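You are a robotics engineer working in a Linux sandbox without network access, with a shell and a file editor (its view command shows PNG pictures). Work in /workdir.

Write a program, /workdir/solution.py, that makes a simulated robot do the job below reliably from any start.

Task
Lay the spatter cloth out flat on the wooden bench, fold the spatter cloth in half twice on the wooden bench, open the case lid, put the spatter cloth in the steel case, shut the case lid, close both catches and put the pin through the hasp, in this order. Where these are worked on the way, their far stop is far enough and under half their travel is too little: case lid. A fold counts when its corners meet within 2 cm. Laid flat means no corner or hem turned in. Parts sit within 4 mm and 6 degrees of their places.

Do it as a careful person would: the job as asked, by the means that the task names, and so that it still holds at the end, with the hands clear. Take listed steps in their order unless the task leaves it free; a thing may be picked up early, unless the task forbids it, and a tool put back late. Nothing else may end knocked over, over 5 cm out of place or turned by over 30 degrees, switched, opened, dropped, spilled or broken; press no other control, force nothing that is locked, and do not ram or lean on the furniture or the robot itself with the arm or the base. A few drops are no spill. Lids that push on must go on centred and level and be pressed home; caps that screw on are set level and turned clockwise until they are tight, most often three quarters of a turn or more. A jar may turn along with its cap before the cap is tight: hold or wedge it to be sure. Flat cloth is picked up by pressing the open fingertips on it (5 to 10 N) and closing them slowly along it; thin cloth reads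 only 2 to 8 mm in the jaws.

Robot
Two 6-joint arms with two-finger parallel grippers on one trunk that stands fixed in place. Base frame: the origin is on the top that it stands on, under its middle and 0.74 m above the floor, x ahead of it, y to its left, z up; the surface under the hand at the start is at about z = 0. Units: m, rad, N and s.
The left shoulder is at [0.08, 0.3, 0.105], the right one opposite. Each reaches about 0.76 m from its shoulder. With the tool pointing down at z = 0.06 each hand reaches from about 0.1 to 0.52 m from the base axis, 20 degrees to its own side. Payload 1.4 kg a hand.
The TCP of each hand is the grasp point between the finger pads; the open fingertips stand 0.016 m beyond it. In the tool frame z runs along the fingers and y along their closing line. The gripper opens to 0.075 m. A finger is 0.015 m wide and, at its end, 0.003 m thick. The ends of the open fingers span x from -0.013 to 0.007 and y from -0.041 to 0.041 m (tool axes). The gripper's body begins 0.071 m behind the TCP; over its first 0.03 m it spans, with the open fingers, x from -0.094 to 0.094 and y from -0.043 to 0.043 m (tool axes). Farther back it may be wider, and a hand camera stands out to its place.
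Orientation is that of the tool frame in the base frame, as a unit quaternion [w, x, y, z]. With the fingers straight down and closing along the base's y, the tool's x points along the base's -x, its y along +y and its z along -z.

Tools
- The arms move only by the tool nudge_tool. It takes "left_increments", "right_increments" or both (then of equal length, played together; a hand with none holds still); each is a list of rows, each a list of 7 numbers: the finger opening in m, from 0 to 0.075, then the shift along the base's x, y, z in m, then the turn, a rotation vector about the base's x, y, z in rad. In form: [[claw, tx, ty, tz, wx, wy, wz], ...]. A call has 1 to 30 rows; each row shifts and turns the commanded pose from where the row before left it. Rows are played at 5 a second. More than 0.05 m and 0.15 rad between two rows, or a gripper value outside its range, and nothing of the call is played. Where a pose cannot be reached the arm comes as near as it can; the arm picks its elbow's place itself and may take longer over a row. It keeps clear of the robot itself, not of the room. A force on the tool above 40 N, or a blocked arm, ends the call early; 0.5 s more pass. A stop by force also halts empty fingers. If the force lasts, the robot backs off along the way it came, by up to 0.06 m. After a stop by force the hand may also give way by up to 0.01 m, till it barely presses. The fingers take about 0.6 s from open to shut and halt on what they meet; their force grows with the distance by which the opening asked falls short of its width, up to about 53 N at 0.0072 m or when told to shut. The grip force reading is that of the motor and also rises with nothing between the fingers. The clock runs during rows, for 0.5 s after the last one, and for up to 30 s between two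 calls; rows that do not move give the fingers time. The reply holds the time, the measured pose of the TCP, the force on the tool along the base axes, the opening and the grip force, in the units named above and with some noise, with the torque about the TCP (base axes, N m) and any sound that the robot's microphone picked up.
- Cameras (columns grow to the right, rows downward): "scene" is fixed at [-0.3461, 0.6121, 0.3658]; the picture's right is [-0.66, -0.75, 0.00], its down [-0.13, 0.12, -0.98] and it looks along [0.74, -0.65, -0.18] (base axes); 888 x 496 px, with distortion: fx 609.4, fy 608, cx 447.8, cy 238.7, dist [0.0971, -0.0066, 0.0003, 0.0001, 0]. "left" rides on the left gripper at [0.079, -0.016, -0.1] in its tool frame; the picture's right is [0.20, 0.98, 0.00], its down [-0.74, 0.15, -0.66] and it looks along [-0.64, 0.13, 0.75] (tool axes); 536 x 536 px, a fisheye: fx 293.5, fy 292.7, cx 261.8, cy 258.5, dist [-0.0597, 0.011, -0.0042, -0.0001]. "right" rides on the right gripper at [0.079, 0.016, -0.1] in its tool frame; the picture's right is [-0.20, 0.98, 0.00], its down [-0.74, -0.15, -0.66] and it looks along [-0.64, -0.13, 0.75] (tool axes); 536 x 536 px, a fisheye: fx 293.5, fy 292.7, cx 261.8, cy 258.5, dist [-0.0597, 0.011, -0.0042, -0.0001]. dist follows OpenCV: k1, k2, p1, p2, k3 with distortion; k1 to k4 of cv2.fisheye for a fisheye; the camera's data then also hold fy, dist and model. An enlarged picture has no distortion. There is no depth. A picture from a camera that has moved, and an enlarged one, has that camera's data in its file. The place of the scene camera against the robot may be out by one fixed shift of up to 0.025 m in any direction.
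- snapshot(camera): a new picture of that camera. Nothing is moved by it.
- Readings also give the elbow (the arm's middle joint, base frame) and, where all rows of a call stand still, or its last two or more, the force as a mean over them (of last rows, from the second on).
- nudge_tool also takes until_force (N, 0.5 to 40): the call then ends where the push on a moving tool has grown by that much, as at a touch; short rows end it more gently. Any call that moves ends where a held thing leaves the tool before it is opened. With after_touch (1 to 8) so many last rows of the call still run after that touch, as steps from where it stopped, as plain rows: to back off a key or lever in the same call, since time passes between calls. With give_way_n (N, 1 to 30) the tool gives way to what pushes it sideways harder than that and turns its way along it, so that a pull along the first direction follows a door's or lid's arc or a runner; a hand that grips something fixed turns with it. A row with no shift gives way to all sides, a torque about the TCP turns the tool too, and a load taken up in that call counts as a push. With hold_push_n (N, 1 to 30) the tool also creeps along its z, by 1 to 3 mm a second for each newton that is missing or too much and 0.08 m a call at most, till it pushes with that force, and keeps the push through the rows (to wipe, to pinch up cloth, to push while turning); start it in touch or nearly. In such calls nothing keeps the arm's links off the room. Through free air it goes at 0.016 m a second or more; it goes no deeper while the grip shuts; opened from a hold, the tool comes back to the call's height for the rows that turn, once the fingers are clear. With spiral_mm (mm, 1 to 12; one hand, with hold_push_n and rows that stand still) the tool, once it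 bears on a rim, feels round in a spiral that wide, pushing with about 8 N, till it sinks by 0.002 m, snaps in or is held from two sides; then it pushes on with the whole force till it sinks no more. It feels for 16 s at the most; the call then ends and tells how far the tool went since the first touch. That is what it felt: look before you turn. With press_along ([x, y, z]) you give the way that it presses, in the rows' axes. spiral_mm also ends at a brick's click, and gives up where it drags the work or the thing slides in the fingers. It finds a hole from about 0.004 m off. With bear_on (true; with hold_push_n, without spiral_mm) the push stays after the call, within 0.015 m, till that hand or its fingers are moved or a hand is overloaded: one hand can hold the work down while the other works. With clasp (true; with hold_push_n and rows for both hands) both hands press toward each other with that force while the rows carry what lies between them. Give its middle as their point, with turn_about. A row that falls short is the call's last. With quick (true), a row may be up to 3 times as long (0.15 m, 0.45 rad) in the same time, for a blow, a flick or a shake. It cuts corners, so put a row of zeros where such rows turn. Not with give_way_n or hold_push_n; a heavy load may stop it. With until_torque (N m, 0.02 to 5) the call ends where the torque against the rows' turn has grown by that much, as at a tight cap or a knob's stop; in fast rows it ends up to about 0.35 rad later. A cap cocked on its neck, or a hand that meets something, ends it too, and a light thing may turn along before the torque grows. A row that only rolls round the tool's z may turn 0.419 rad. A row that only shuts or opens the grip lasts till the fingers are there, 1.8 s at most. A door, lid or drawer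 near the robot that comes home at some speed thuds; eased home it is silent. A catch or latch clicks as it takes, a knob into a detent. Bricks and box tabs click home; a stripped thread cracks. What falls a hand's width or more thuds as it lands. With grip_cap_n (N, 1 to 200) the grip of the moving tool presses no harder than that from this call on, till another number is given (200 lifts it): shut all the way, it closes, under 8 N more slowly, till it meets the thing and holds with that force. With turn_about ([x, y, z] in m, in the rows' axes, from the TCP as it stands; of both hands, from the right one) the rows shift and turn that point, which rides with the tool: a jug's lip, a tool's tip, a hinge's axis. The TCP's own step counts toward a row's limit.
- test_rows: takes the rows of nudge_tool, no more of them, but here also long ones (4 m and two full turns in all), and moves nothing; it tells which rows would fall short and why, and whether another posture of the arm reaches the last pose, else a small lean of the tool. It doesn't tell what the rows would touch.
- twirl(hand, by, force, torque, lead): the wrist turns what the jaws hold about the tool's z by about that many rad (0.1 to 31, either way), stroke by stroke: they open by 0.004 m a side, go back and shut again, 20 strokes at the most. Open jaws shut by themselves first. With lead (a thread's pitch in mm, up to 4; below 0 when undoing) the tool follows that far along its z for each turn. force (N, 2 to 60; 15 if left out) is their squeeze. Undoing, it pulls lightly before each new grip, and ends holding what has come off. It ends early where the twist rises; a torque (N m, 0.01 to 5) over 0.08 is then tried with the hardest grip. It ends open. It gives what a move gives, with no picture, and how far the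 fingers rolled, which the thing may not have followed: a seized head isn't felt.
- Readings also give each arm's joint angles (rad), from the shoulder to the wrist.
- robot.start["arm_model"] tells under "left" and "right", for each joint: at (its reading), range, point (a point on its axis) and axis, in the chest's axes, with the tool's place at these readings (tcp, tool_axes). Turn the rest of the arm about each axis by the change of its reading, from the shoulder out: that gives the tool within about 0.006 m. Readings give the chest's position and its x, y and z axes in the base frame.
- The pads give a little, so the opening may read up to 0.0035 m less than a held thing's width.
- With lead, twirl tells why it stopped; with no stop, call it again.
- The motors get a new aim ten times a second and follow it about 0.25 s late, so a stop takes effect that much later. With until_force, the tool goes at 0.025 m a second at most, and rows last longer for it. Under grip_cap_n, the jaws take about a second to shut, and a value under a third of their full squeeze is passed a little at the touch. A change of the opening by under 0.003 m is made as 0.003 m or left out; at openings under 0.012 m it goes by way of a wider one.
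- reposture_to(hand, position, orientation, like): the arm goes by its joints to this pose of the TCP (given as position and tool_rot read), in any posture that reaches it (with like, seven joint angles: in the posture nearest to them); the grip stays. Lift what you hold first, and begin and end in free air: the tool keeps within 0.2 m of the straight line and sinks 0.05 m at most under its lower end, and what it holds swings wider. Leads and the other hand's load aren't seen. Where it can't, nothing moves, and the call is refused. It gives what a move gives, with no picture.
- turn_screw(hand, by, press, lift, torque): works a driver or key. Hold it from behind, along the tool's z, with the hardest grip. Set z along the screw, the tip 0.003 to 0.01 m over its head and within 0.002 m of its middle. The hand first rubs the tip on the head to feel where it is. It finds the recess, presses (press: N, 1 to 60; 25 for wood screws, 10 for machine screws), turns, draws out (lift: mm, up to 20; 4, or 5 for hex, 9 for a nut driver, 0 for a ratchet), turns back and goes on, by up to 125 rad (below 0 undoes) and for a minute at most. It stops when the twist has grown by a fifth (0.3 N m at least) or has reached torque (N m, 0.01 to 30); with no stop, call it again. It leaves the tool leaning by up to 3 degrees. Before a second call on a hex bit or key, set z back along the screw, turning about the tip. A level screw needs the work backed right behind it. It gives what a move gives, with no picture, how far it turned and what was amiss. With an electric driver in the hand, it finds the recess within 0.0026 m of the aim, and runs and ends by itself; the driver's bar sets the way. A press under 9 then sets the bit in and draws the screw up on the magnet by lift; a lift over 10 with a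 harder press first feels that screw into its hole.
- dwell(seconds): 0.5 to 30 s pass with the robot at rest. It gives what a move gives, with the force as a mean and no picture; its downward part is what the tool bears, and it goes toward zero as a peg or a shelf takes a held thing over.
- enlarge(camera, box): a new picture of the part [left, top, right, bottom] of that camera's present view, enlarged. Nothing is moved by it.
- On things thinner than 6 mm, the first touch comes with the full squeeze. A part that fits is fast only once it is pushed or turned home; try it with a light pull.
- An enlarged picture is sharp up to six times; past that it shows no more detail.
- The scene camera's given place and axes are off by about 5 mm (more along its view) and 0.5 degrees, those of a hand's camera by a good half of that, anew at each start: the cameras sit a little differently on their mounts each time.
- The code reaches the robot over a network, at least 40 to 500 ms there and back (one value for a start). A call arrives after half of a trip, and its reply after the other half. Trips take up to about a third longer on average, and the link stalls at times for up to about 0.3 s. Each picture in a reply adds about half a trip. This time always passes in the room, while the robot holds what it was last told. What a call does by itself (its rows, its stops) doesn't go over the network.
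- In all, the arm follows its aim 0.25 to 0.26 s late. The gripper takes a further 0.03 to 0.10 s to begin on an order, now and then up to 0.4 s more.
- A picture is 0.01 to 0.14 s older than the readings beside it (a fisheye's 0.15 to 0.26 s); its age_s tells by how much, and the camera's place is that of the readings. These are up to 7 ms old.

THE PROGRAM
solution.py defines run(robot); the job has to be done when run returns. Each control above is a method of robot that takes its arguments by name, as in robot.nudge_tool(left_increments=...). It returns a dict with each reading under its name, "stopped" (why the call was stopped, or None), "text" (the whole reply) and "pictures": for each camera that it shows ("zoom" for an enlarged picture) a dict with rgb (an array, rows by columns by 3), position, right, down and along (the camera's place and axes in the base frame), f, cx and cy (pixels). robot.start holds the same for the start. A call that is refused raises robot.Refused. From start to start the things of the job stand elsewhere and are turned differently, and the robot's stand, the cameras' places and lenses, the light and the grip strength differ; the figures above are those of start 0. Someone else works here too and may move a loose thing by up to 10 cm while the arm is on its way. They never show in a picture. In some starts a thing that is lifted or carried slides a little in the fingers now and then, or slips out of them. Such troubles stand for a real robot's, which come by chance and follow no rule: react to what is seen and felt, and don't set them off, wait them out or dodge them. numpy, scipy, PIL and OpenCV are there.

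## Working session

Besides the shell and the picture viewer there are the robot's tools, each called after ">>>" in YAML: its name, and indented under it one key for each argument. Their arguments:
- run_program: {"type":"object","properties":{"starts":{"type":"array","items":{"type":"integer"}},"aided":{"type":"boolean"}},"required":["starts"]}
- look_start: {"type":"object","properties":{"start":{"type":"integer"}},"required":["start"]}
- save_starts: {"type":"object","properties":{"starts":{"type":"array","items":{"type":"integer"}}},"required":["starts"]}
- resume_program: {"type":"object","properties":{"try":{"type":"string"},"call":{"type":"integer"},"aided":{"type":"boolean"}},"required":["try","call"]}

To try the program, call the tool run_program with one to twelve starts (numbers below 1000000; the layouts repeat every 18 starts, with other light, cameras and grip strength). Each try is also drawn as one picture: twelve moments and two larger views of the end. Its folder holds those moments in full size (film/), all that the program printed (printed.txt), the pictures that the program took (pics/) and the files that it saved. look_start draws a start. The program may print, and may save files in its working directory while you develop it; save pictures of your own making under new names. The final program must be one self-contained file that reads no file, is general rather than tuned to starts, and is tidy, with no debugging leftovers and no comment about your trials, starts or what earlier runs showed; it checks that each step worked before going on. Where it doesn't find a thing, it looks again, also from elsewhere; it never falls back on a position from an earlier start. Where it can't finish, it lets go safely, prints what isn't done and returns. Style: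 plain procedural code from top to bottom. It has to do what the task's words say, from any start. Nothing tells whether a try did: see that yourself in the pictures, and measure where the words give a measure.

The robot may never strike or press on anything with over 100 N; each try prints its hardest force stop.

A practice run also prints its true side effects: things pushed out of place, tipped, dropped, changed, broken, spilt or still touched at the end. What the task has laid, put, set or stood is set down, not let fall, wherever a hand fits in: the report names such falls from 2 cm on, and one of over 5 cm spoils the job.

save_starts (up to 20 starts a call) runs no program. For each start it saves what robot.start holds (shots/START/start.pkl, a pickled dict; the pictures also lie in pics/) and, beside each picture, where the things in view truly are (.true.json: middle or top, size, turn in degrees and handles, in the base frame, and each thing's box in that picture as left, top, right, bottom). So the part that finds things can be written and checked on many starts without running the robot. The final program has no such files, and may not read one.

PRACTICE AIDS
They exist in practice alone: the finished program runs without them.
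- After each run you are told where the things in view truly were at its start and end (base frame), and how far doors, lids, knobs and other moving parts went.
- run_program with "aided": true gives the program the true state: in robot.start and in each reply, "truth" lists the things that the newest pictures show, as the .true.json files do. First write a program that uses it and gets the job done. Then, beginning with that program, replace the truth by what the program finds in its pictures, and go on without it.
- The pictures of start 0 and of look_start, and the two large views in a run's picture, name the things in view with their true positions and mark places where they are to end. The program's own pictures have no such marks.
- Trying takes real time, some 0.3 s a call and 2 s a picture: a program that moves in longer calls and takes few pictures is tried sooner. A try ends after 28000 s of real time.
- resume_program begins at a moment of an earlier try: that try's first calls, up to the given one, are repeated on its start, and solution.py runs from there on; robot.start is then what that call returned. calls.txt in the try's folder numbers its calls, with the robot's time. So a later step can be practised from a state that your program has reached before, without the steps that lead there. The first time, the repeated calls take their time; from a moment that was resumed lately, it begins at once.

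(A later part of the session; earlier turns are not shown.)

```bash
cd /workdir; cat src/d_hold.py src/e_see.py
```

```text
# ---------------------------------------------------------------- taking and carrying

HOVER = 0.06
RELEASE = 0.029  # from this height the pinched pleat springs open as it lands


def heading(v):
    return np.arctan2(v[..., 1], v[..., 0])


def level(angle):
    """The level unit vector with this heading."""
    return np.stack([np.cos(angle), np.sin(angle), 0 * angle], -1)


def wrap(angle, period=2 * np.pi):
    return (angle + period / 2) % period - period / 2


def strain(hand, q, grip, want=0.015, **room):
    """A cost that is nil where the arm has room in its joints and round it, and passes 1 where it has too little."""
    return (np.maximum(0.16 - joint_room(q), 0) / 0.09) ** 4 + (
        np.maximum(want - clearance(hand, q, grip, **room), 0) / (want - 0.004)) ** 4


def stance(hand, point, closing, grip, tilt=0.0, toward=(0, 0, 0), camera=(0, 0, 0), **room):
    """The best tool axes for a pinch at a point along the heading `closing`, and their cost.

    The fingertips are level, or by `tilt` the one ahead is higher. If they can, they point down and so far `toward`,
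    and the hand's camera stands out to the side `camera`."""
    yaw, lean = (a.ravel() for a in np.meshgrid(closing + np.radians(np.arange(0, 360, 5)), np.arange(-0.75, 0.8, 0.05)))
    R = hand_axes(yaw, lean)
    cost = size(R[..., 2] * [1, 1, 0] - toward) ** 2 + 8 * wrap(yaw + np.pi / 2 - closing, np.pi) ** 2
    cost += size(np.array(camera)) * (R[..., 0] @ camera < 0)
    R, cost = spin(tilt * level(closing - np.pi / 2)) @ R[cost < 2], cost[cost < 2]
    for rise in (0, HOVER):
        q = joints_at(hand, point + rise * UP, R)
        cost = cost + strain(hand, q, grip, **room) + 0.015 * np.nan_to_num((q[:, 4:] ** 2).sum(1))
    return R[np.argmin(cost)], cost.min()


def stances(points, closings, grip, tilt, cameras_out=0):
    """The tool axes for hands that pinch at the same time and keep clear of each other, and the greater cost."""
    axes, costs, other = {}, {}, False
    for hand in ("left", "right", "left"):
        across = points[OTHER[hand]] - points[hand]
        toward = unit(across) * max(0, 6 * (0.205 - size(across)))
        axes[hand], costs[hand] = stance(hand, points[hand], closings[hand], grip, tilt, toward, -cameras_out * unit(across), other=other)
        other = joints_at(hand, points[hand] + HOVER / 2 * UP, axes[hand])
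    return axes, max(costs.values())


def hover(hand, point, R, opening):
    if not travel(hand, joints_at(hand, point + HOVER * UP, R), grip=opening):
        raise Failed(f"the {hand} arm was kept from its place")


def bear_down(points, push):
    """From above them, set the fingertips on these points and press."""
    follow({hand: line(hand, point + 0.012 * UP) for hand, point in points.items()}, 0.02)
    settle({hand: point + 0.009 * UP for hand, point in points.items()}, 0.002)
    shift(points, -0.012 * UP)
    play({hand: [[S.grip[hand], 0, 0, 0, 0, 0, 0]] * 5 for hand in points}, hold_push_n=push, press_along=[0, 0, -1])


def pinch(points, scoop=0 * UP, push=7):
    """From above it, press the open fingertips on the cloth and close them along it. True if cloth is then held.

    With `scoop`, the way into the cloth, the finger ahead stays and the other brings it the top layer alone."""
    bear_down(points, push)
    for hand in points: look(hand)  # dev
    for _ in range(3):
        steps = np.arange(0, max(map(width, points)) - 0.003, 0.004)[::-1]
        rows = [[opening, *(0.002 * scoop), 0, 0, 0] for opening in steps] + [[0] * 7]
        if not play(dict.fromkeys(points, rows), hold_push_n=push, press_along=[0, 0, -1]):
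            break
    S.held.update({hand: tip_pose(hand)[1] for hand in points})
    ease(points, 0.015)
    for hand in points: look(hand); note("pinched", hand, width(hand))  # dev
    return all(map(holds, points))


def holds(hand):
    return width(hand) > 0.00025


def ease(hands, height=0.012):
    """Take the push off the bench."""
    aims = {hand: tip_pose(hand)[0] * [1, 1, 0] + height * UP for hand in hands}
    shift(hands, (0.012 + height) * UP)
    settle(aims, 0.006)


def plan_carry(hand, route, beside):
    """Joint readings that take the fingertips along a route, the jaws kept square to the cloth as the arm allows."""
    start, R = tip_pose(hand)
    points = through([start, *route], 6)
    turning = Rotation.from_matrix(S.held[hand] @ R.T).as_rotvec()
    wishes = spin(np.linspace(0, 1, len(points))[:, None] * turning) @ R
    path = [joints(hand)]
    for k, (point, wish) in enumerate(zip(points[1:], wishes[1:]), 1):
        hem, other = np.cross(wish[:, 1], UP), beside is not None and beside[k]
        for spread in (0.4, 0.12, 0.03):
            tries = spin(np.linspace(0, spread, 120)[:, None] * S.random.normal(size=(120, 3))) @ R
            q = joints_at(hand, point, tries)
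            cost = 0.6 * angle_between(tries, wish) ** 2 + 2 * size(hem @ (tries - wish)) ** 2 + 0.2 * size(q - path[-1]) ** 2
            best = np.argmin(np.nan_to_num(cost + strain(hand, q, 0, 0.02, other=other), nan=1e9))
            R = tries[best]
        path.append(q[best])


def carry(routes, step=0.02, **options):
    """Take the hands along their routes, turning them to the axes in S.held."""
    paths = {}
    for hand in ("left", "right", "left") if len(routes) > 1 else routes:
        paths[hand] = plan_carry(hand, routes[hand], paths.get(OTHER[hand]))
    for hand, path in paths.items():  # dev
        note("carry", hand, "room", joint_room(path).min(), "clear", clearance(hand, path, 0, other=paths.get(OTHER[hand], False)).min(), "jump", abs(np.diff(path, axis=0)).max(), "z", forward(hand, path[-1])[1][:, 2].round(2), "y", forward(hand, path[-1])[1][:, 1].round(2))  # dev
    return follow({hand: through(path, 4) for hand, path in paths.items()}, step, **options)


def turn_held(hands, angle):
    S.held.update({hand: turn(2, wrap(angle)) @ S.held[hand] for hand in hands})


def between_hands():
    return tip_pose("right")[0] - tip_pose("left")[0]


def abreast(x, y, z, span):
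    """Places for the two hands side by side about a point of the bench's frame."""
    return {hand: at_bench(x, y + SIDE[hand] * span / 2, z) for hand in SIDE}


def stretch(most):
    """Move the hands apart till the cloth between them is taut. Returns how far apart they then are."""
    way = unit(between_hands())
    while size(between_hands()) < most:
        stopped = play({hand: [[0, *(-0.003 * SIDE[hand] * way), 0, 0, 0], [0] * 7, [0] * 7] for hand in SIDE})
        pull = np.subtract(S.reply["left_force"], S.reply["right_force"]) @ way / 2
        note("span", size(between_hands()), "pull", pull)  # dev
        if stopped or pull > 3:
            break
    return size(between_hands())


def let_go(hands, opening=0.06):
    """Open the fingers where they are and lift them clear."""
    fingers(hands, [0.012, opening / 2, opening, opening])
    carry({hand: [tip_pose(hand)[0] + 0.07 * UP] for hand in hands})


def put_down():
    """Lower what the hands hold till it rests on something, and let go of it."""
    for hand in SIDE:
        if S.grip[hand] == 0 and holds(hand):
            shift([hand], -max(tip_pose(hand)[0][2] - 0.02, 0.001) * UP, 0.02, until_force=8)
    for hand in SIDE:
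        fingers([hand], [max(S.grip[hand], 0.04)] * 2, grip_cap_n=200)
        if tip_pose(hand)[0][2] < 0.15:
            shift([hand], 0.07 * UP)


# ---------------------------------------------------------------- seeing the cloth

CLOTH = 0.303  # its side
CELL = 0.001
MAP_X, MAP_Y = np.arange(-0.40, 0.25, CELL), np.arange(-0.70, 0.0, CELL)  # in the bench's frame


def tints(view):
    """How much redder than green, and how much greener than blue, each pixel is; and the same for the wood."""
    rgb = np.log(cv2.GaussianBlur(view["rgb"].astype(np.float32), (0, 0), 0.8) + 3)
    red, yellow = rgb[..., 0] - rgb[..., 1], rgb[..., 1] - rgb[..., 2]
    wood = (red > 0.08) & (red < 0.33) & (yellow > 0.2) & (yellow < 0.55)
    usual = (np.median(red[wood]), np.median(yellow[wood])) if wood.sum() > 3000 else (0.2, 0.35)
    return red - usual[0], yellow - usual[1]


def orangeness(view):
    """About 1 on the cloth and 0 on the wood."""
    red, yellow = tints(view)
    return np.where(red > yellow + 0.4, 0, (red - 0.4 * yellow) / 0.21)


def wooden(view):
    red, yellow = tints(view)
    return (abs(red) < 0.1) & (abs(yellow) < 0.17) & (orangeness(view) < 0.5)


def unhidden(view):
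    """The pixels that are inside the lens's circle and not behind the fingers or an arm."""
    mask = np.zeros(view["rgb"].shape[:2], np.uint8)
    cv2.circle(mask, (int(view["cx"]), int(view["cy"])), 272, 1, -1)
    mask[:3] = mask[:, :3] = mask[:, -3:] = mask[355:] = 0
    p, R = true_tool(view["hand"], view["q"], S.errors[view["hand"]])
    finger = np.array([[0.009, -0.002, 0.019], [0.009, 0.006, 0.019], [0.009, 0.03, -0.054], [0.009, 0.03, -0.07],
                       [-0.05, -0.002, -0.06], [-0.013, -0.002, 0.016]]) + [0, view["grip"] / 2, 0]
    for side in (1, -1):
        cv2.fillPoly(mask, [project(view, p + (finger * [1, side, 1]) @ R.T).round().astype(np.int32)], 0)
    small = rays(view, np.mgrid[0:mask.shape[0]:4, 0:mask.shape[1]:4][::-1].transpose(1, 2, 0) + 1.5)
    hidden = behind_arms(view["eye"], small.reshape(-1, 3), *view["arms"]).reshape(small.shape[:2])
    return mask * ~cv2.resize(hidden.astype(np.uint8), mask.shape[::-1], interpolation=cv2.INTER_NEAREST).astype(bool)


def map_points(z=0.001):
    return at_bench(MAP_X[:, None], MAP_Y, z)


def from_map(pixels, z=0.001):
    return at_bench(MAP_X[0] + CELL * pixels[..., 1], MAP_Y[0] + CELL * pixels[..., 0], z)


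def cloth_map(views, z=0.001):
    """The bench cells that the cloth covers in every view that shows them."""
    points = map_points(z)
    seen = [sample(view, unhidden(view), points) > 0.99 for view in views]
    orange = np.min([np.where(s, sample(view, orangeness(view), points), 9) for view, s in zip(views, seen)], 0)
    seen = np.any(seen, 0)
    mask = cv2.morphologyEx((seen & (orange > 0.5)).astype(np.uint8), cv2.MORPH_CLOSE, np.ones((5, 5)))
    parts = blobs(mask, 3000)
    return cv2.drawContours(0 * mask, [outline(parts[0])], -1, 1, -1) if parts else None


def corners_of(mask):
    """The sharp, square corners of an outline, each with its two straight edges and how far these run."""
    line = from_map(outline(mask).astype(float))
    run = np.r_[0, np.cumsum(size(np.diff(line[::5], axis=0)))]
    line = np.stack([np.interp(np.arange(0, run[-1], CELL), np.interp(np.arange(len(line)) / 5, np.arange(len(run)), run), c)
                     for c in line.T], -1)
    ahead, behind = unit(np.roll(line, -18, 0) - line), unit(np.roll(line, 18, 0) - line)
    sharp = np.where(np.cross(ahead, behind)[:, 2] > 0, (ahead * behind).sum(1), -1)
    found = []
    for k in np.nonzero((sharp > -0.55) & (sharp >= np.max([np.roll(sharp, s) for s in range(-14, 15)], 0)))[0]:
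        edges = []
        for way in (1, -1):
            side = line[(k + way * np.arange(4, 330)) % len(line)]
            for count in (22, 30, 45, 70, 100, 130, 160, 190, 210, 230, 250, 270, 290):
                middle = side[:count].mean(0)
                along = np.linalg.svd(side[:count] - middle, full_matrices=False)[2][0]
                bow = size(np.cross(side[:count] - middle, along)).max()
                if count > 22 and bow > 0.0015 + 0.015 * count * CELL:
                    break
                if count <= 45:
                    edge = dict(middle=middle, along=along * np.sign(along @ (middle - line[k])), bow=bow)
                edge["run"] = (count + 4) * CELL
            edges.append(edge)
        a, b = edges
        skew = np.arcsin(np.clip(a["along"] @ b["along"], -1, 1))
        if abs(skew) < 0.6:
            gone = np.linalg.lstsq(np.c_[a["along"], -b["along"]], b["middle"] - a["middle"], rcond=None)[0][0]
            point = a["middle"] + gone * a["along"]
            doubt = abs(skew) / 0.2 + size(line - point).min() / 0.004 + (a["bow"] + b["bow"]) / 0.004
            found.append(dict(point=point, edges=edges, inward=unit(a["along"] + b["along"]), doubt=doubt))
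    return found


def roughness(view, points):
    """How strongly the cloth's shading breaks at a grid of points 1 mm apart: hems and creases stand out."""
    shade = np.log(sample(view, view["rgb"].sum(-1, dtype=np.float32), points) + 10)
    return abs(cv2.GaussianBlur(shade, (0, 0), 1.2) - cv2.GaussianBlur(shade, (0, 0), 3))


def corners_in(view):
    """The corners that one view shows clear of anything that hides the cloth, with how rough each is."""
    mask, found = cloth_map([view]), []
    for corner in [] if mask is None else corners_of(mask):
        a, b = (edge["along"] for edge in corner["edges"])
        steps = np.arange(-0.006, 0.06, CELL)
        patch = corner["point"] + steps[:, None, None] * a + steps[:, None] * b
        seen = sample(view, unhidden(view), patch) > 0.99
        if seen[:25, :25].all():
            inner = roughness(view, patch[10:, 10:])[3:-10, 3:-10][seen[13:-10, 13:-10]]
            found.append(dict(corner, rough=np.percentile(inner, 97)))
    return found


def sure_corners(views):
    """The corners on which views from different sides agree, and which so lie on the bench; the surest first."""
    sightings = sorted((c for view in views for c in corners_in(view)), key=lambda c: c["doubt"])
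    sure = []
    while sightings:
        first = sightings[0]
        alike = [size(c["point"] - first["point"]) < 0.01 and c["inward"] @ first["inward"] > 0.9 for c in sightings]
        group = [c for c, same in zip(sightings, alike) if same]
        sightings = [c for c, same in zip(sightings, alike) if not same]
        if len(group) > 1:
            points, rough = np.array([c["point"] for c in group]), min(c["rough"] for c in group)
            doubt = np.mean([c["doubt"] for c in group]) + size(points.std(0)) / 0.003 + min(rough / 0.06, 1.5)
            sure.append(dict(first, point=points.mean(0), rough=rough, doubt=doubt))
    return sorted(sure, key=lambda c: c["doubt"])


def survey(middle):
    """Views of the cloth, sought first about `middle`, that show all its rim twice; and its outline."""
    park("left")
    views, spots = [], square(middle, 0.36)
    for _ in range(5):
        views.append(look_over("right", spots, views))
        mask = cloth_map(views)
        if mask is None:
            spots = square(middle, 0.5, 7)
            continue
        rim = outline(cv2.dilate(mask, np.ones((15, 15))))
        spots = from_map(rim[::len(rim) // 36])
        if (np.sum([shows("right", view["q"], spots)[0] for view in views], 0) >= 2).all():
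            break
    if mask is None:
        raise Failed("the cloth was not found")
    return views, mask


def rim_of(mask):
    return from_map(outline(mask).astype(float))


def middle_of(mask):
    return from_map(np.argwhere(mask).mean(0)[::-1], 0)


def corner_near(view, point, inward, reach=0.03):
    """The square corner that a view shows about a point, as (place, inward), or None."""
    steps, fits = np.arange(-reach, reach + 0.02, CELL), []
    orange, clear = np.clip(orangeness(view), 0, 1), unhidden(view)
    for angle in np.arange(-0.3, 0.31, 0.05):
        a, b = level(heading(inward) + angle - np.pi / 4), level(heading(inward) + angle + np.pi / 4)
        patch = point + steps[:, None, None] * a + steps[:, None] * b
        seen = (sample(view, clear, patch) > 0.99) & (size(patch - point - 0.01 * inward) < reach + 0.008)
        votes = (2 * sample(view, orange, patch) - 1) * seen
        within = votes[::-1, ::-1].cumsum(0).cumsum(1)[::-1, ::-1]
        i, j = np.unravel_index(np.argmax(within), within.shape)
        wrong = np.maximum(votes, 0).sum() - within[i, j]
        edges = min(seen[max(i - 3, 0), j:j + 25].sum(), seen[i:i + 25, max(j - 3, 0)].sum())
        if min(i, j) > 2 and edges > 8 and within[i, j] > 120 and wrong < 0.15 * within[i, j]:
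            fits.append((wrong, patch[i, j] - CELL / 2 * (a + b), unit(a + b)))
    note("corner_near", *((min(f[0] for f in fits), min(fits, key=lambda fit: fit[0])[1] - point) if fits else ()))  # dev
    return min(fits, key=lambda fit: fit[0])[1:] if fits else None


def into_cloth(corners):
    """The way into the cloth from the hem between a left and a right corner."""
    return np.cross(UP, unit(corners["right"] - corners["left"]) * [1, 1, 0])


def end_in(views, corners, reach=0.04):
    """Fit a square end as broad as these corners are apart to the bare wood that the views show round it.

    Returns its corners, and how far inside it the wood reaches on average."""
    middle, breadth = (corners["left"] + corners["right"]) / 2, size(corners["right"] - corners["left"])
    ahead, aside = np.arange(-reach, reach + 0.02, CELL), np.arange(-breadth / 2 - reach, breadth / 2 + reach, CELL)
    layers = [(view, wooden(view) * clear, (orangeness(view) > 0.5) * clear) for view in views for clear in [unhidden(view)]]
    count, fits = int(breadth / CELL), []
    for angle in np.arange(-0.25, 0.251, 0.01):
        way = level(heading(into_cloth(corners)) + angle)
        patch = middle + ahead[:, None, None] * way + aside[:, None] * np.cross(way, UP)
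        wood = np.max([sample(view, bare, patch) for view, bare, _ in layers], 0)
        cloth = np.max([sample(view, orange, patch) for view, _, orange in layers], 0) * (1 - wood)
        wood_in, cloth_in = (cells[::-1].cumsum(0)[::-1].cumsum(1) for cells in (wood, cloth))
        wood_in, cloth_in = (cells[:, count:] - cells[:, :-count] for cells in (wood_in, cloth_in))
        cost = 2 * wood_in + cloth.sum() - cloth_in
        i, j = np.unravel_index(np.argmin(cost), cost.shape)
        ends = {"left": patch[i, j] - CELL / 2 * way, "right": patch[i, j + count] - CELL / 2 * way}
        fits.append((cost[i, j], ends, wood_in[i, j] / count * CELL if cloth_in[i, j] > 8 * count else 1))
    return min(fits, key=lambda fit: fit[0])[1:]


def bundle(mask):
    """The least rectangle round an outline: its corners from the near left one counterclockwise, and its sides."""
    box = from_map(cv2.boxPoints(cv2.minAreaRect(outline(mask))))
    box = box[np.argsort((heading(box - box.mean(0)) - S.bench[2] - np.pi / 2) % (2 * np.pi))]
    return box, size(box[[1, 3]] - box[0])


def outer_corners(mask):
    """The points of an outline that reach farthest toward the corners of its rectangle, in the same order."""
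    rim, (box, _) = rim_of(mask), bundle(mask)
    sides = unit(box - np.roll(box, 1, 0))
    return rim[np.argmax(rim @ (sides - np.roll(sides, -1, 0)).T, 0)] * [1, 1, 0]


def spread_of(mask):
    """The share of the whole cloth's area that an outline covers."""
    return mask.sum() * (CELL / CLOTH) ** 2


def turn_between(before, after):
    """By how much an outline has turned counterclockwise since an earlier one."""
    angles, reaches = np.radians(np.arange(0, 360, 5)), []
    for mask in (before, after):
        rim = rim_of(mask) - middle_of(mask)
        reaches.append([(size(rim) * (abs(wrap(heading(rim) - angle)) < 0.07)).max() for angle in angles])
    steps = np.arange(-4, 28)
    return angles[1] * steps[np.argmax([np.corrcoef(np.roll(reaches[0], k), reaches[1])[0, 1] for k in steps])]
```

```bash
cd /workdir; cat src/f_flat.py
```

```text
# ---------------------------------------------------------------- sliding the cloth on the bench

LANE = -0.33  # the middle line of the free bench, in the bench's frame


def out_from_robot(x):
    """The case frame's x for a place so far ahead of the robot."""
    return x - S.bench[0]


def away():
    return level(S.bench[2])


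def plan_stroke(hand, start, end, shun=(0, 0, 0), other=False):
    """How the shut fingertips best slide from start to end, the hand leaning away from the direction `shun`.

    Returns the cost, the joint readings above the start, and those along the way."""
    share = np.array([0, 0, 0.33, 0.67, 1, 1])
    points = start + share[:, None] * (end - start) + np.array([HOVER, 0, 0, 0, 0, HOVER])[:, None] * UP
    best = np.zeros(5)
    for spread in (1, 0.4, 0.15):
        tries = best + np.linspace(0, spread, 150)[:, None] ** 0.5 * S.random.normal(size=(150, 5)) * [0.5, 0.3, 0.35, 0.2, 1.2]
        lean, swing = (tries[:, [k]] + tries[:, [k + 1]] * (share - 0.5) for k in (0, 2))
        R = hand_axes(heading(points - arm_base(hand)), lean) @ turn(0, swing) @ turn(2, tries[:, 4:])
        q = joints_at(hand, points, R)
        cost = 2 + 2 * R[..., 2, 2] - 0.7 * R[..., 2] @ shun + 0.25 * (R[..., 0] @ unit(end - start)) ** 2
        cost = cost.mean(1) + strain(hand, q, 0, other=other).max(1) + 0.01 * tries[:, 4] ** 2
        best, path = tries[np.argmin(cost)], q[np.argmin(cost)]
    return SimpleNamespace(hand=hand, cost=cost.min(), above=path[0], whole=path, path=path[1:-1], start=start, end=end)


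def set_on(stroke, push, from_outside=0.0):
    """Press the shut fingertips on the start of a stroke, coming in low from `from_outside` ahead of it."""
    hand, ahead = stroke.hand, from_outside * unit(stroke.end - stroke.start)
    R = true_tool(hand, stroke.above, S.errors[hand])[1]
    hover(hand, stroke.start + ahead, R, 0)
    if from_outside:
        go(hand, stroke.start + ahead + 0.014 * UP)
        settle({hand: stroke.start + ahead + 0.012 * UP}, 0.003)
    bear_down({hand: stroke.start}, push)


def slide(strokes, push):
    return follow({s.hand: through(s.path, 6) for s in strokes}, 0.012, hold_push_n=push, press_along=[0, 0, -1])


def lift_off(hands):
    ease(hands, 0.03)
    shift(hands, 0.04 * UP)


def drag(moves, from_outside=0.0):
    """Press the cloth and slide it, with both hands at once if they can. moves: for each hand, start and end."""
    strokes, other = {}, False
    for hand in ("left", "right", "left") if len(moves) > 1 else moves:
        strokes[hand] = plan_stroke(hand, *moves[hand], other=other)
        other = strokes[hand].whole
    turns = [list(strokes.values())]
    if max(stroke.cost for stroke in turns[0]) > 3:
        turns = [[min((plan_stroke(hand, *move) for hand in SIDE), key=lambda stroke: stroke.cost)] for move in moves.values()]
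    for strokes in turns:
        note("drag", *(x for s in strokes for x in (s.hand, s.cost, in_bench(s.start), in_bench(s.end))))  # dev
        if max(stroke.cost for stroke in strokes) <= 3:
            if len(strokes) == 1:
                park(OTHER[strokes[0].hand])
            for stroke in strokes[::-1]:
                set_on(stroke, 6, from_outside)
            slide(strokes, 6)
            lift_off([stroke.hand for stroke in strokes])


def turn_cloth(middle, to, angle, push=5):
    """Press the open fingertips on the middle of the cloth, and turn it as they slide it to another place."""
    share = np.linspace(0, 1, 25)
    points = middle + share[:, None] * (to - middle)
    R = hand_axes(heading(middle - arm_base("right")) + np.linspace(-0.8, 0.8, 9)[:, None] + (share - 0.5) * angle)
    paths = joints_at("right", points, R)
    costs = strain("right", paths, OPEN).max(1) + 0.01 * abs(paths[..., 5]).max(1)
    note("turn", angle, costs.min())  # dev
    if not costs.min() < 3:
        return drag({"right": (middle, to)})
    hover("right", middle + 0.02 * UP, R[np.argmin(costs), 0], OPEN)
    bear_down({"right": middle + 0.003 * UP}, push)
    follow({"right": paths[np.argmin(costs)]}, 0.012, hold_push_n=push, press_along=[0, 0, -1])
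    lift_off(["right"])


def near_edge(hand):
    """The bench frame's x from which on a hand can pinch a corner at its side of the lane."""
    for x in out_from_robot(np.arange(0.15, 0.26, 0.01)):
        point = grip_place(hand, at_bench(x, LANE + SIDE[hand] * CLOTH / 2), S.bench[2])
        if stance(hand, point, S.bench[2], BITE + GAP, other=False)[1] < 0.15:
            break
    return x


def push_back(corners):
    """Slide corners that lie too near the robot away from it. True if there were any."""
    short = {hand: S.near[hand] - in_bench(corner)[0] for hand, corner in corners.items()}
    if max(short.values()) < 0.01:
        return False
    starts = {hand: corner * [1, 1, 0] + 0.062 * away() + 0.03 * SIDE[hand] * np.cross(away(), UP)
              for hand, corner in corners.items() if short[hand] > -0.01}
    drag({hand: (start, start + (max(short.values()) + 0.012) * away()) for hand, start in starts.items()})
    return True


# ---------------------------------------------------------------- taking a hem and laying it down

INSET = 0.018  # from a corner to the grip, along the hem
BITE, GAP = 0.038, 0.012  # from the hem to the finger on the cloth, and to the finger on the bench
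TUCK = 0.031  # how far the hem springs out from the fingertips when they open
HANG = 0.273  # how far the cloth hangs below them


def grip_place(hand, corner, way):
    """Where a hand pinches a corner, closing along the heading `way` into the cloth."""
    return corner * [1, 1, 0] + (BITE - GAP) / 2 * level(way) + INSET * level(way - SIDE[hand] * np.pi / 2)


def is_bare(view, point):
    spots = square(point, 0.01)[None]
    return sample(view, wooden(view) * unhidden(view), spots).mean() > 0.7


def take_corners(ends, tilt=0.0, scoop=False):
    """Pinch two corners, each across its own hem as far as the arms allow. True if both are held."""
    square_on = heading(into_cloth({hand: end["point"] for hand, end in ends.items()}))
    for share in (1, 0.6, 0.3, 0):
        ways = {hand: square_on + share * wrap(heading(end["inward"]) + SIDE[hand] * np.pi / 4 - square_on)
                for hand, end in ends.items()}
        points = {hand: grip_place(hand, end["point"], ways[hand]) for hand, end in ends.items()}
        axes, cost = stances(points, ways, BITE + GAP, tilt)
        if cost < 2:
            break
    note("take", cost, share, wrap(ways["left"] - square_on), wrap(ways["right"] - square_on))  # dev
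    if cost > 4:
        return False
    for hand in ("right", "left"):
        hover(hand, points[hand], axes[hand], BITE + GAP)
    for hand, end in ends.items():
        view = look(hand)
        seen = corner_near(view, end["point"], end["inward"])
        if seen is not None:
            points[hand] = grip_place(hand, seen[0], ways[hand])
        elif is_bare(view, end["point"] + 0.03 * end["inward"]):
            return False
    if not pinch(points, scoop * level(square_on)):
        let_go(SIDE)
        return False
    for hand in SIDE:
        turn_held([hand], S.bench[2] - ways[hand])
    return True


def hang(x):
    """Lift the held hem over the lane and draw it taut. Returns the places at x on the bench for the hands."""
    span = min(size(between_hands()), 0.26) - 0.01
    places = abreast(max(x, out_from_robot(0.31)), LANE, HANG + 0.03, span)
    carry({hand: [(tip_pose(hand)[0] + place) / 2 + 0.04 * UP, place] for hand, place in places.items()}, step=0.025)
    if all(map(holds, SIDE)):
        span = stretch(0.266) - 0.004
    scene()  # dev
    return abreast(x, LANE, 0, span)


def draw(places, way, path, within=0.002, **options):
    """Take the hands through steps (ahead, height) from their places on the bench, and settle them at the last."""
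    routes = {hand: [place + ahead * way + z * UP for ahead, z in path] for hand, place in places.items()}
    carry(routes, **options)
    settle({hand: route[-1] for hand, route in routes.items()}, within)


def lay_sheet():
    """Hang the cloth by its held hem and lay it down toward the robot."""
    reach = out_from_robot(0.45 + 0.2 * max(S.bench[1] - 0.095, 0))
    places = hang(min(LEAFLET_X - 0.015, S.near["right"] + CLOTH, reach))
    draw(places, -away(), [(-0.02, HANG + 0.01)], 0.006)
    draw(places, -away(), [(-0.01, HANG - 0.016), (0.03, HANG - 0.04), (0.13, HANG - 0.11), (0.21, 0.072), (HANG, RELEASE)])
    let_go(SIDE)


def lay_lower_half():
    """Hang the cloth by its held hem and lay its lower half down away from the robot. Returns the start's places."""
    places = hang(min(out_from_robot(0.27), LEAFLET_X - 0.19))
    draw(places, away(), [(-0.018, HANG + 0.014)], 0.004, step=0.012)
    path = [(0.016, HANG - 0.014), (0.055, 0.235), (0.125, 0.18), (0.2, 0.1), (0.145, 0.092)]
    draw(places, away(), path, 0.006)
    return places


def swap_hems():
    """Lay the held cloth down so that its other hem lies nearest."""
    draw(lay_lower_half(), away(), [(0.1, 0.065), (0.085, RELEASE)], 0.006)
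    let_go(SIDE)


# ---------------------------------------------------------------- laying the cloth flat

def near_ends(corners, mask):
    """The cloth's near left and near right corner; where none is seen, the rim's outermost point there."""
    rim, options = rim_of(mask), {}
    for hand, side in SIDE.items():
        inward = level(S.bench[2] - side * np.pi / 4)
        outermost = dict(point=rim[np.argmin(rim @ inward)], inward=inward, doubt=4.5, rough=1, seen=False)
        options[hand] = [dict(end, cost=end["doubt"] + (end["point"] - outermost["point"]) @ inward / 0.03 - 2 * end["inward"] @ inward)
                         for end in [outermost] + [dict(corner, seen=True) for corner in corners] if end["inward"] @ inward > 0.35]
    pairs = [(left, right) for left in options["left"] for right in options["right"]]
    return dict(zip(SIDE, min(pairs, key=lambda pair: pair[0]["cost"] + pair[1]["cost"] + 9 * (
        pair[0]["inward"] @ pair[1]["inward"] < -0.7) + 20 * (size(pair[0]["point"] - pair[1]["point"]) < 0.09))))


def hems_between(corners, mask):
    """How doubtful it is that a whole hem lies straight between two corners, and these; the surest first."""
    hems, rim = [], rim_of(mask)
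    for pair in itertools.permutations(corners, 2):
        ends = {hand: corner["point"] for hand, corner in zip(SIDE, pair)}
        way = into_cloth(ends)
        askew = [wrap(heading(corner["inward"]) - heading(way) + side * np.pi / 4) for corner, side in zip(pair, (1, -1))]
        short, bulge = CLOTH - size(ends["right"] - ends["left"]), -((rim - ends["left"]) @ way).min()
        hems.append((pair[0]["doubt"] + pair[1]["doubt"] + abs(np.array(askew)).sum() / 0.3 + max(short / 0.03, -short / 0.008)
                     + bulge / 0.015, ends))
    return sorted(hems, key=lambda hem: hem[0])


def best_hem(corners, mask, just_laid):
    """By how much the cloth must turn for the hem that is best to take to face the robot; None if none is seen."""
    options = []
    for doubt, ends in hems_between(corners, mask):
        angle = wrap(S.bench[2] - heading(into_cloth(ends)))
        note("hem", doubt, angle, *map(truth_of, ends.values())) if doubt < 18 else 0  # dev
        if doubt < 14:
            options.append((doubt + 2.5 * abs(np.sin(angle)) + (0.5 if just_laid else -1.5) * np.cos(angle), angle))
    return min(options)[1] if options else None


def pull_out(ends):
    """Draw the two near corners toward the robot and apart."""
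    moves = {}
    for hand, end in ends.items():
        start = end["point"] * [1, 1, 0] + (0.014 if end["seen"] and end["rough"] > 0.05 else 0.021) * end["inward"]
        x = in_bench(start)[0]
        x = min(x, np.clip(x - 0.035, S.near[hand] + 0.015, S.near["right"] + 0.035))
        moves[hand] = start, at_bench(x, LANE + SIDE[hand] * 0.131), end["inward"]
    drag(moves, 0.03)


def is_flat(mask):
    """True if an outline is that of the whole cloth, out to each corner."""
    corners = outer_corners(mask)
    sides, diagonals = size(corners - np.roll(corners, 1, 0)), size(corners[:2] - corners[2:])
    note("flat?", spread_of(mask), sides, diagonals)  # dev
    return spread_of(mask) > 0.955 and sides.min() > 0.925 * CLOTH and diagonals.min() > 0.945 * np.sqrt(2) * CLOTH


def lane_middle():
    return at_bench(out_from_robot(0.315), LANE)


def turn_heap(views, mask):
    """Turn the heap so that a corner of it points to the near left or the near right. Returns a new survey."""
    corners = sure_corners(views)
    aim = S.bench[2] + np.pi / 4 - (heading(corners[0]["inward"]) if corners else 0)
    to_turn = 1.7 + wrap(aim - 1.7, np.pi / 2)
    for _ in range(3):
        if to_turn < 0.55:
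            break
        turn_cloth(middle_of(mask), lane_middle(), min(1.15 * to_turn, 2.3))
        before, (views, mask) = mask, survey(lane_middle())
        to_turn -= turn_between(before, mask)
        state("turned"); note("to_turn", to_turn)  # dev
    return views, mask


def take_near_corners(views, mask):
    """Draw out the two corners that lie nearest and pinch them. True if both are held."""
    pulls, tilts = 0, [0, 0, 0.05, -0.03, 0.05]
    while tilts:
        ends = near_ends(sure_corners(views), mask)
        span = size(ends["left"]["point"] - ends["right"]["point"])
        note("ends", span, *(x for e in ends.values() for x in (truth_of(e["point"]), e["doubt"], e["rough"])))  # dev
        if pulls < 2 and (span < 0.27 or max(end["rough"] for end in ends.values()) > 0.07):
            pull_out(ends)
            pulls += 1
        else:
            tilt = tilts.pop(0)
            if (len(tilts) < 2 or not push_back({hand: end["point"] for hand, end in ends.items()})) and take_corners(ends, tilt):
                return True
            pulls -= len(tilts) == 2
        views, mask = survey(middle_of(mask))
        state("near")  # dev
    return False


def lay_flat():
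    """Hang the cloth by two corners and lay it down, till it lies flat. Returns a survey of it."""
    just_laid, turns = False, 0
    for attempt in range(14):
        views, mask = survey(lane_middle())
        state("flat")  # dev
        if is_flat(mask):
            return views, mask
        angle = best_hem(sure_corners(views), mask, just_laid) if attempt else None
        if angle is None and spread_of(mask) < 0.42 and not attempt % 4:
            views, mask = turn_heap(views, mask)
        elif angle is not None and 0.55 < abs(angle) < 2.5 and turns < 3:
            turn_cloth(middle_of(mask), lane_middle(), np.clip(2 * angle, -2.3, 2.3))
            just_laid, turns = False, turns + 1
            continue
        swap = just_laid if angle is None else abs(angle) >= 2.5
        just_laid, turns = False, 0
        try:
            if take_near_corners(views, mask):
                note("SWAP" if swap else "LAY")  # dev
                swap_hems() if swap else lay_sheet()
                just_laid = not swap
        except Failed:
            note("FAILED", traceback.format_exc()[-300:])  # dev
            put_down()
    raise Failed("the cloth does not lie flat")
```

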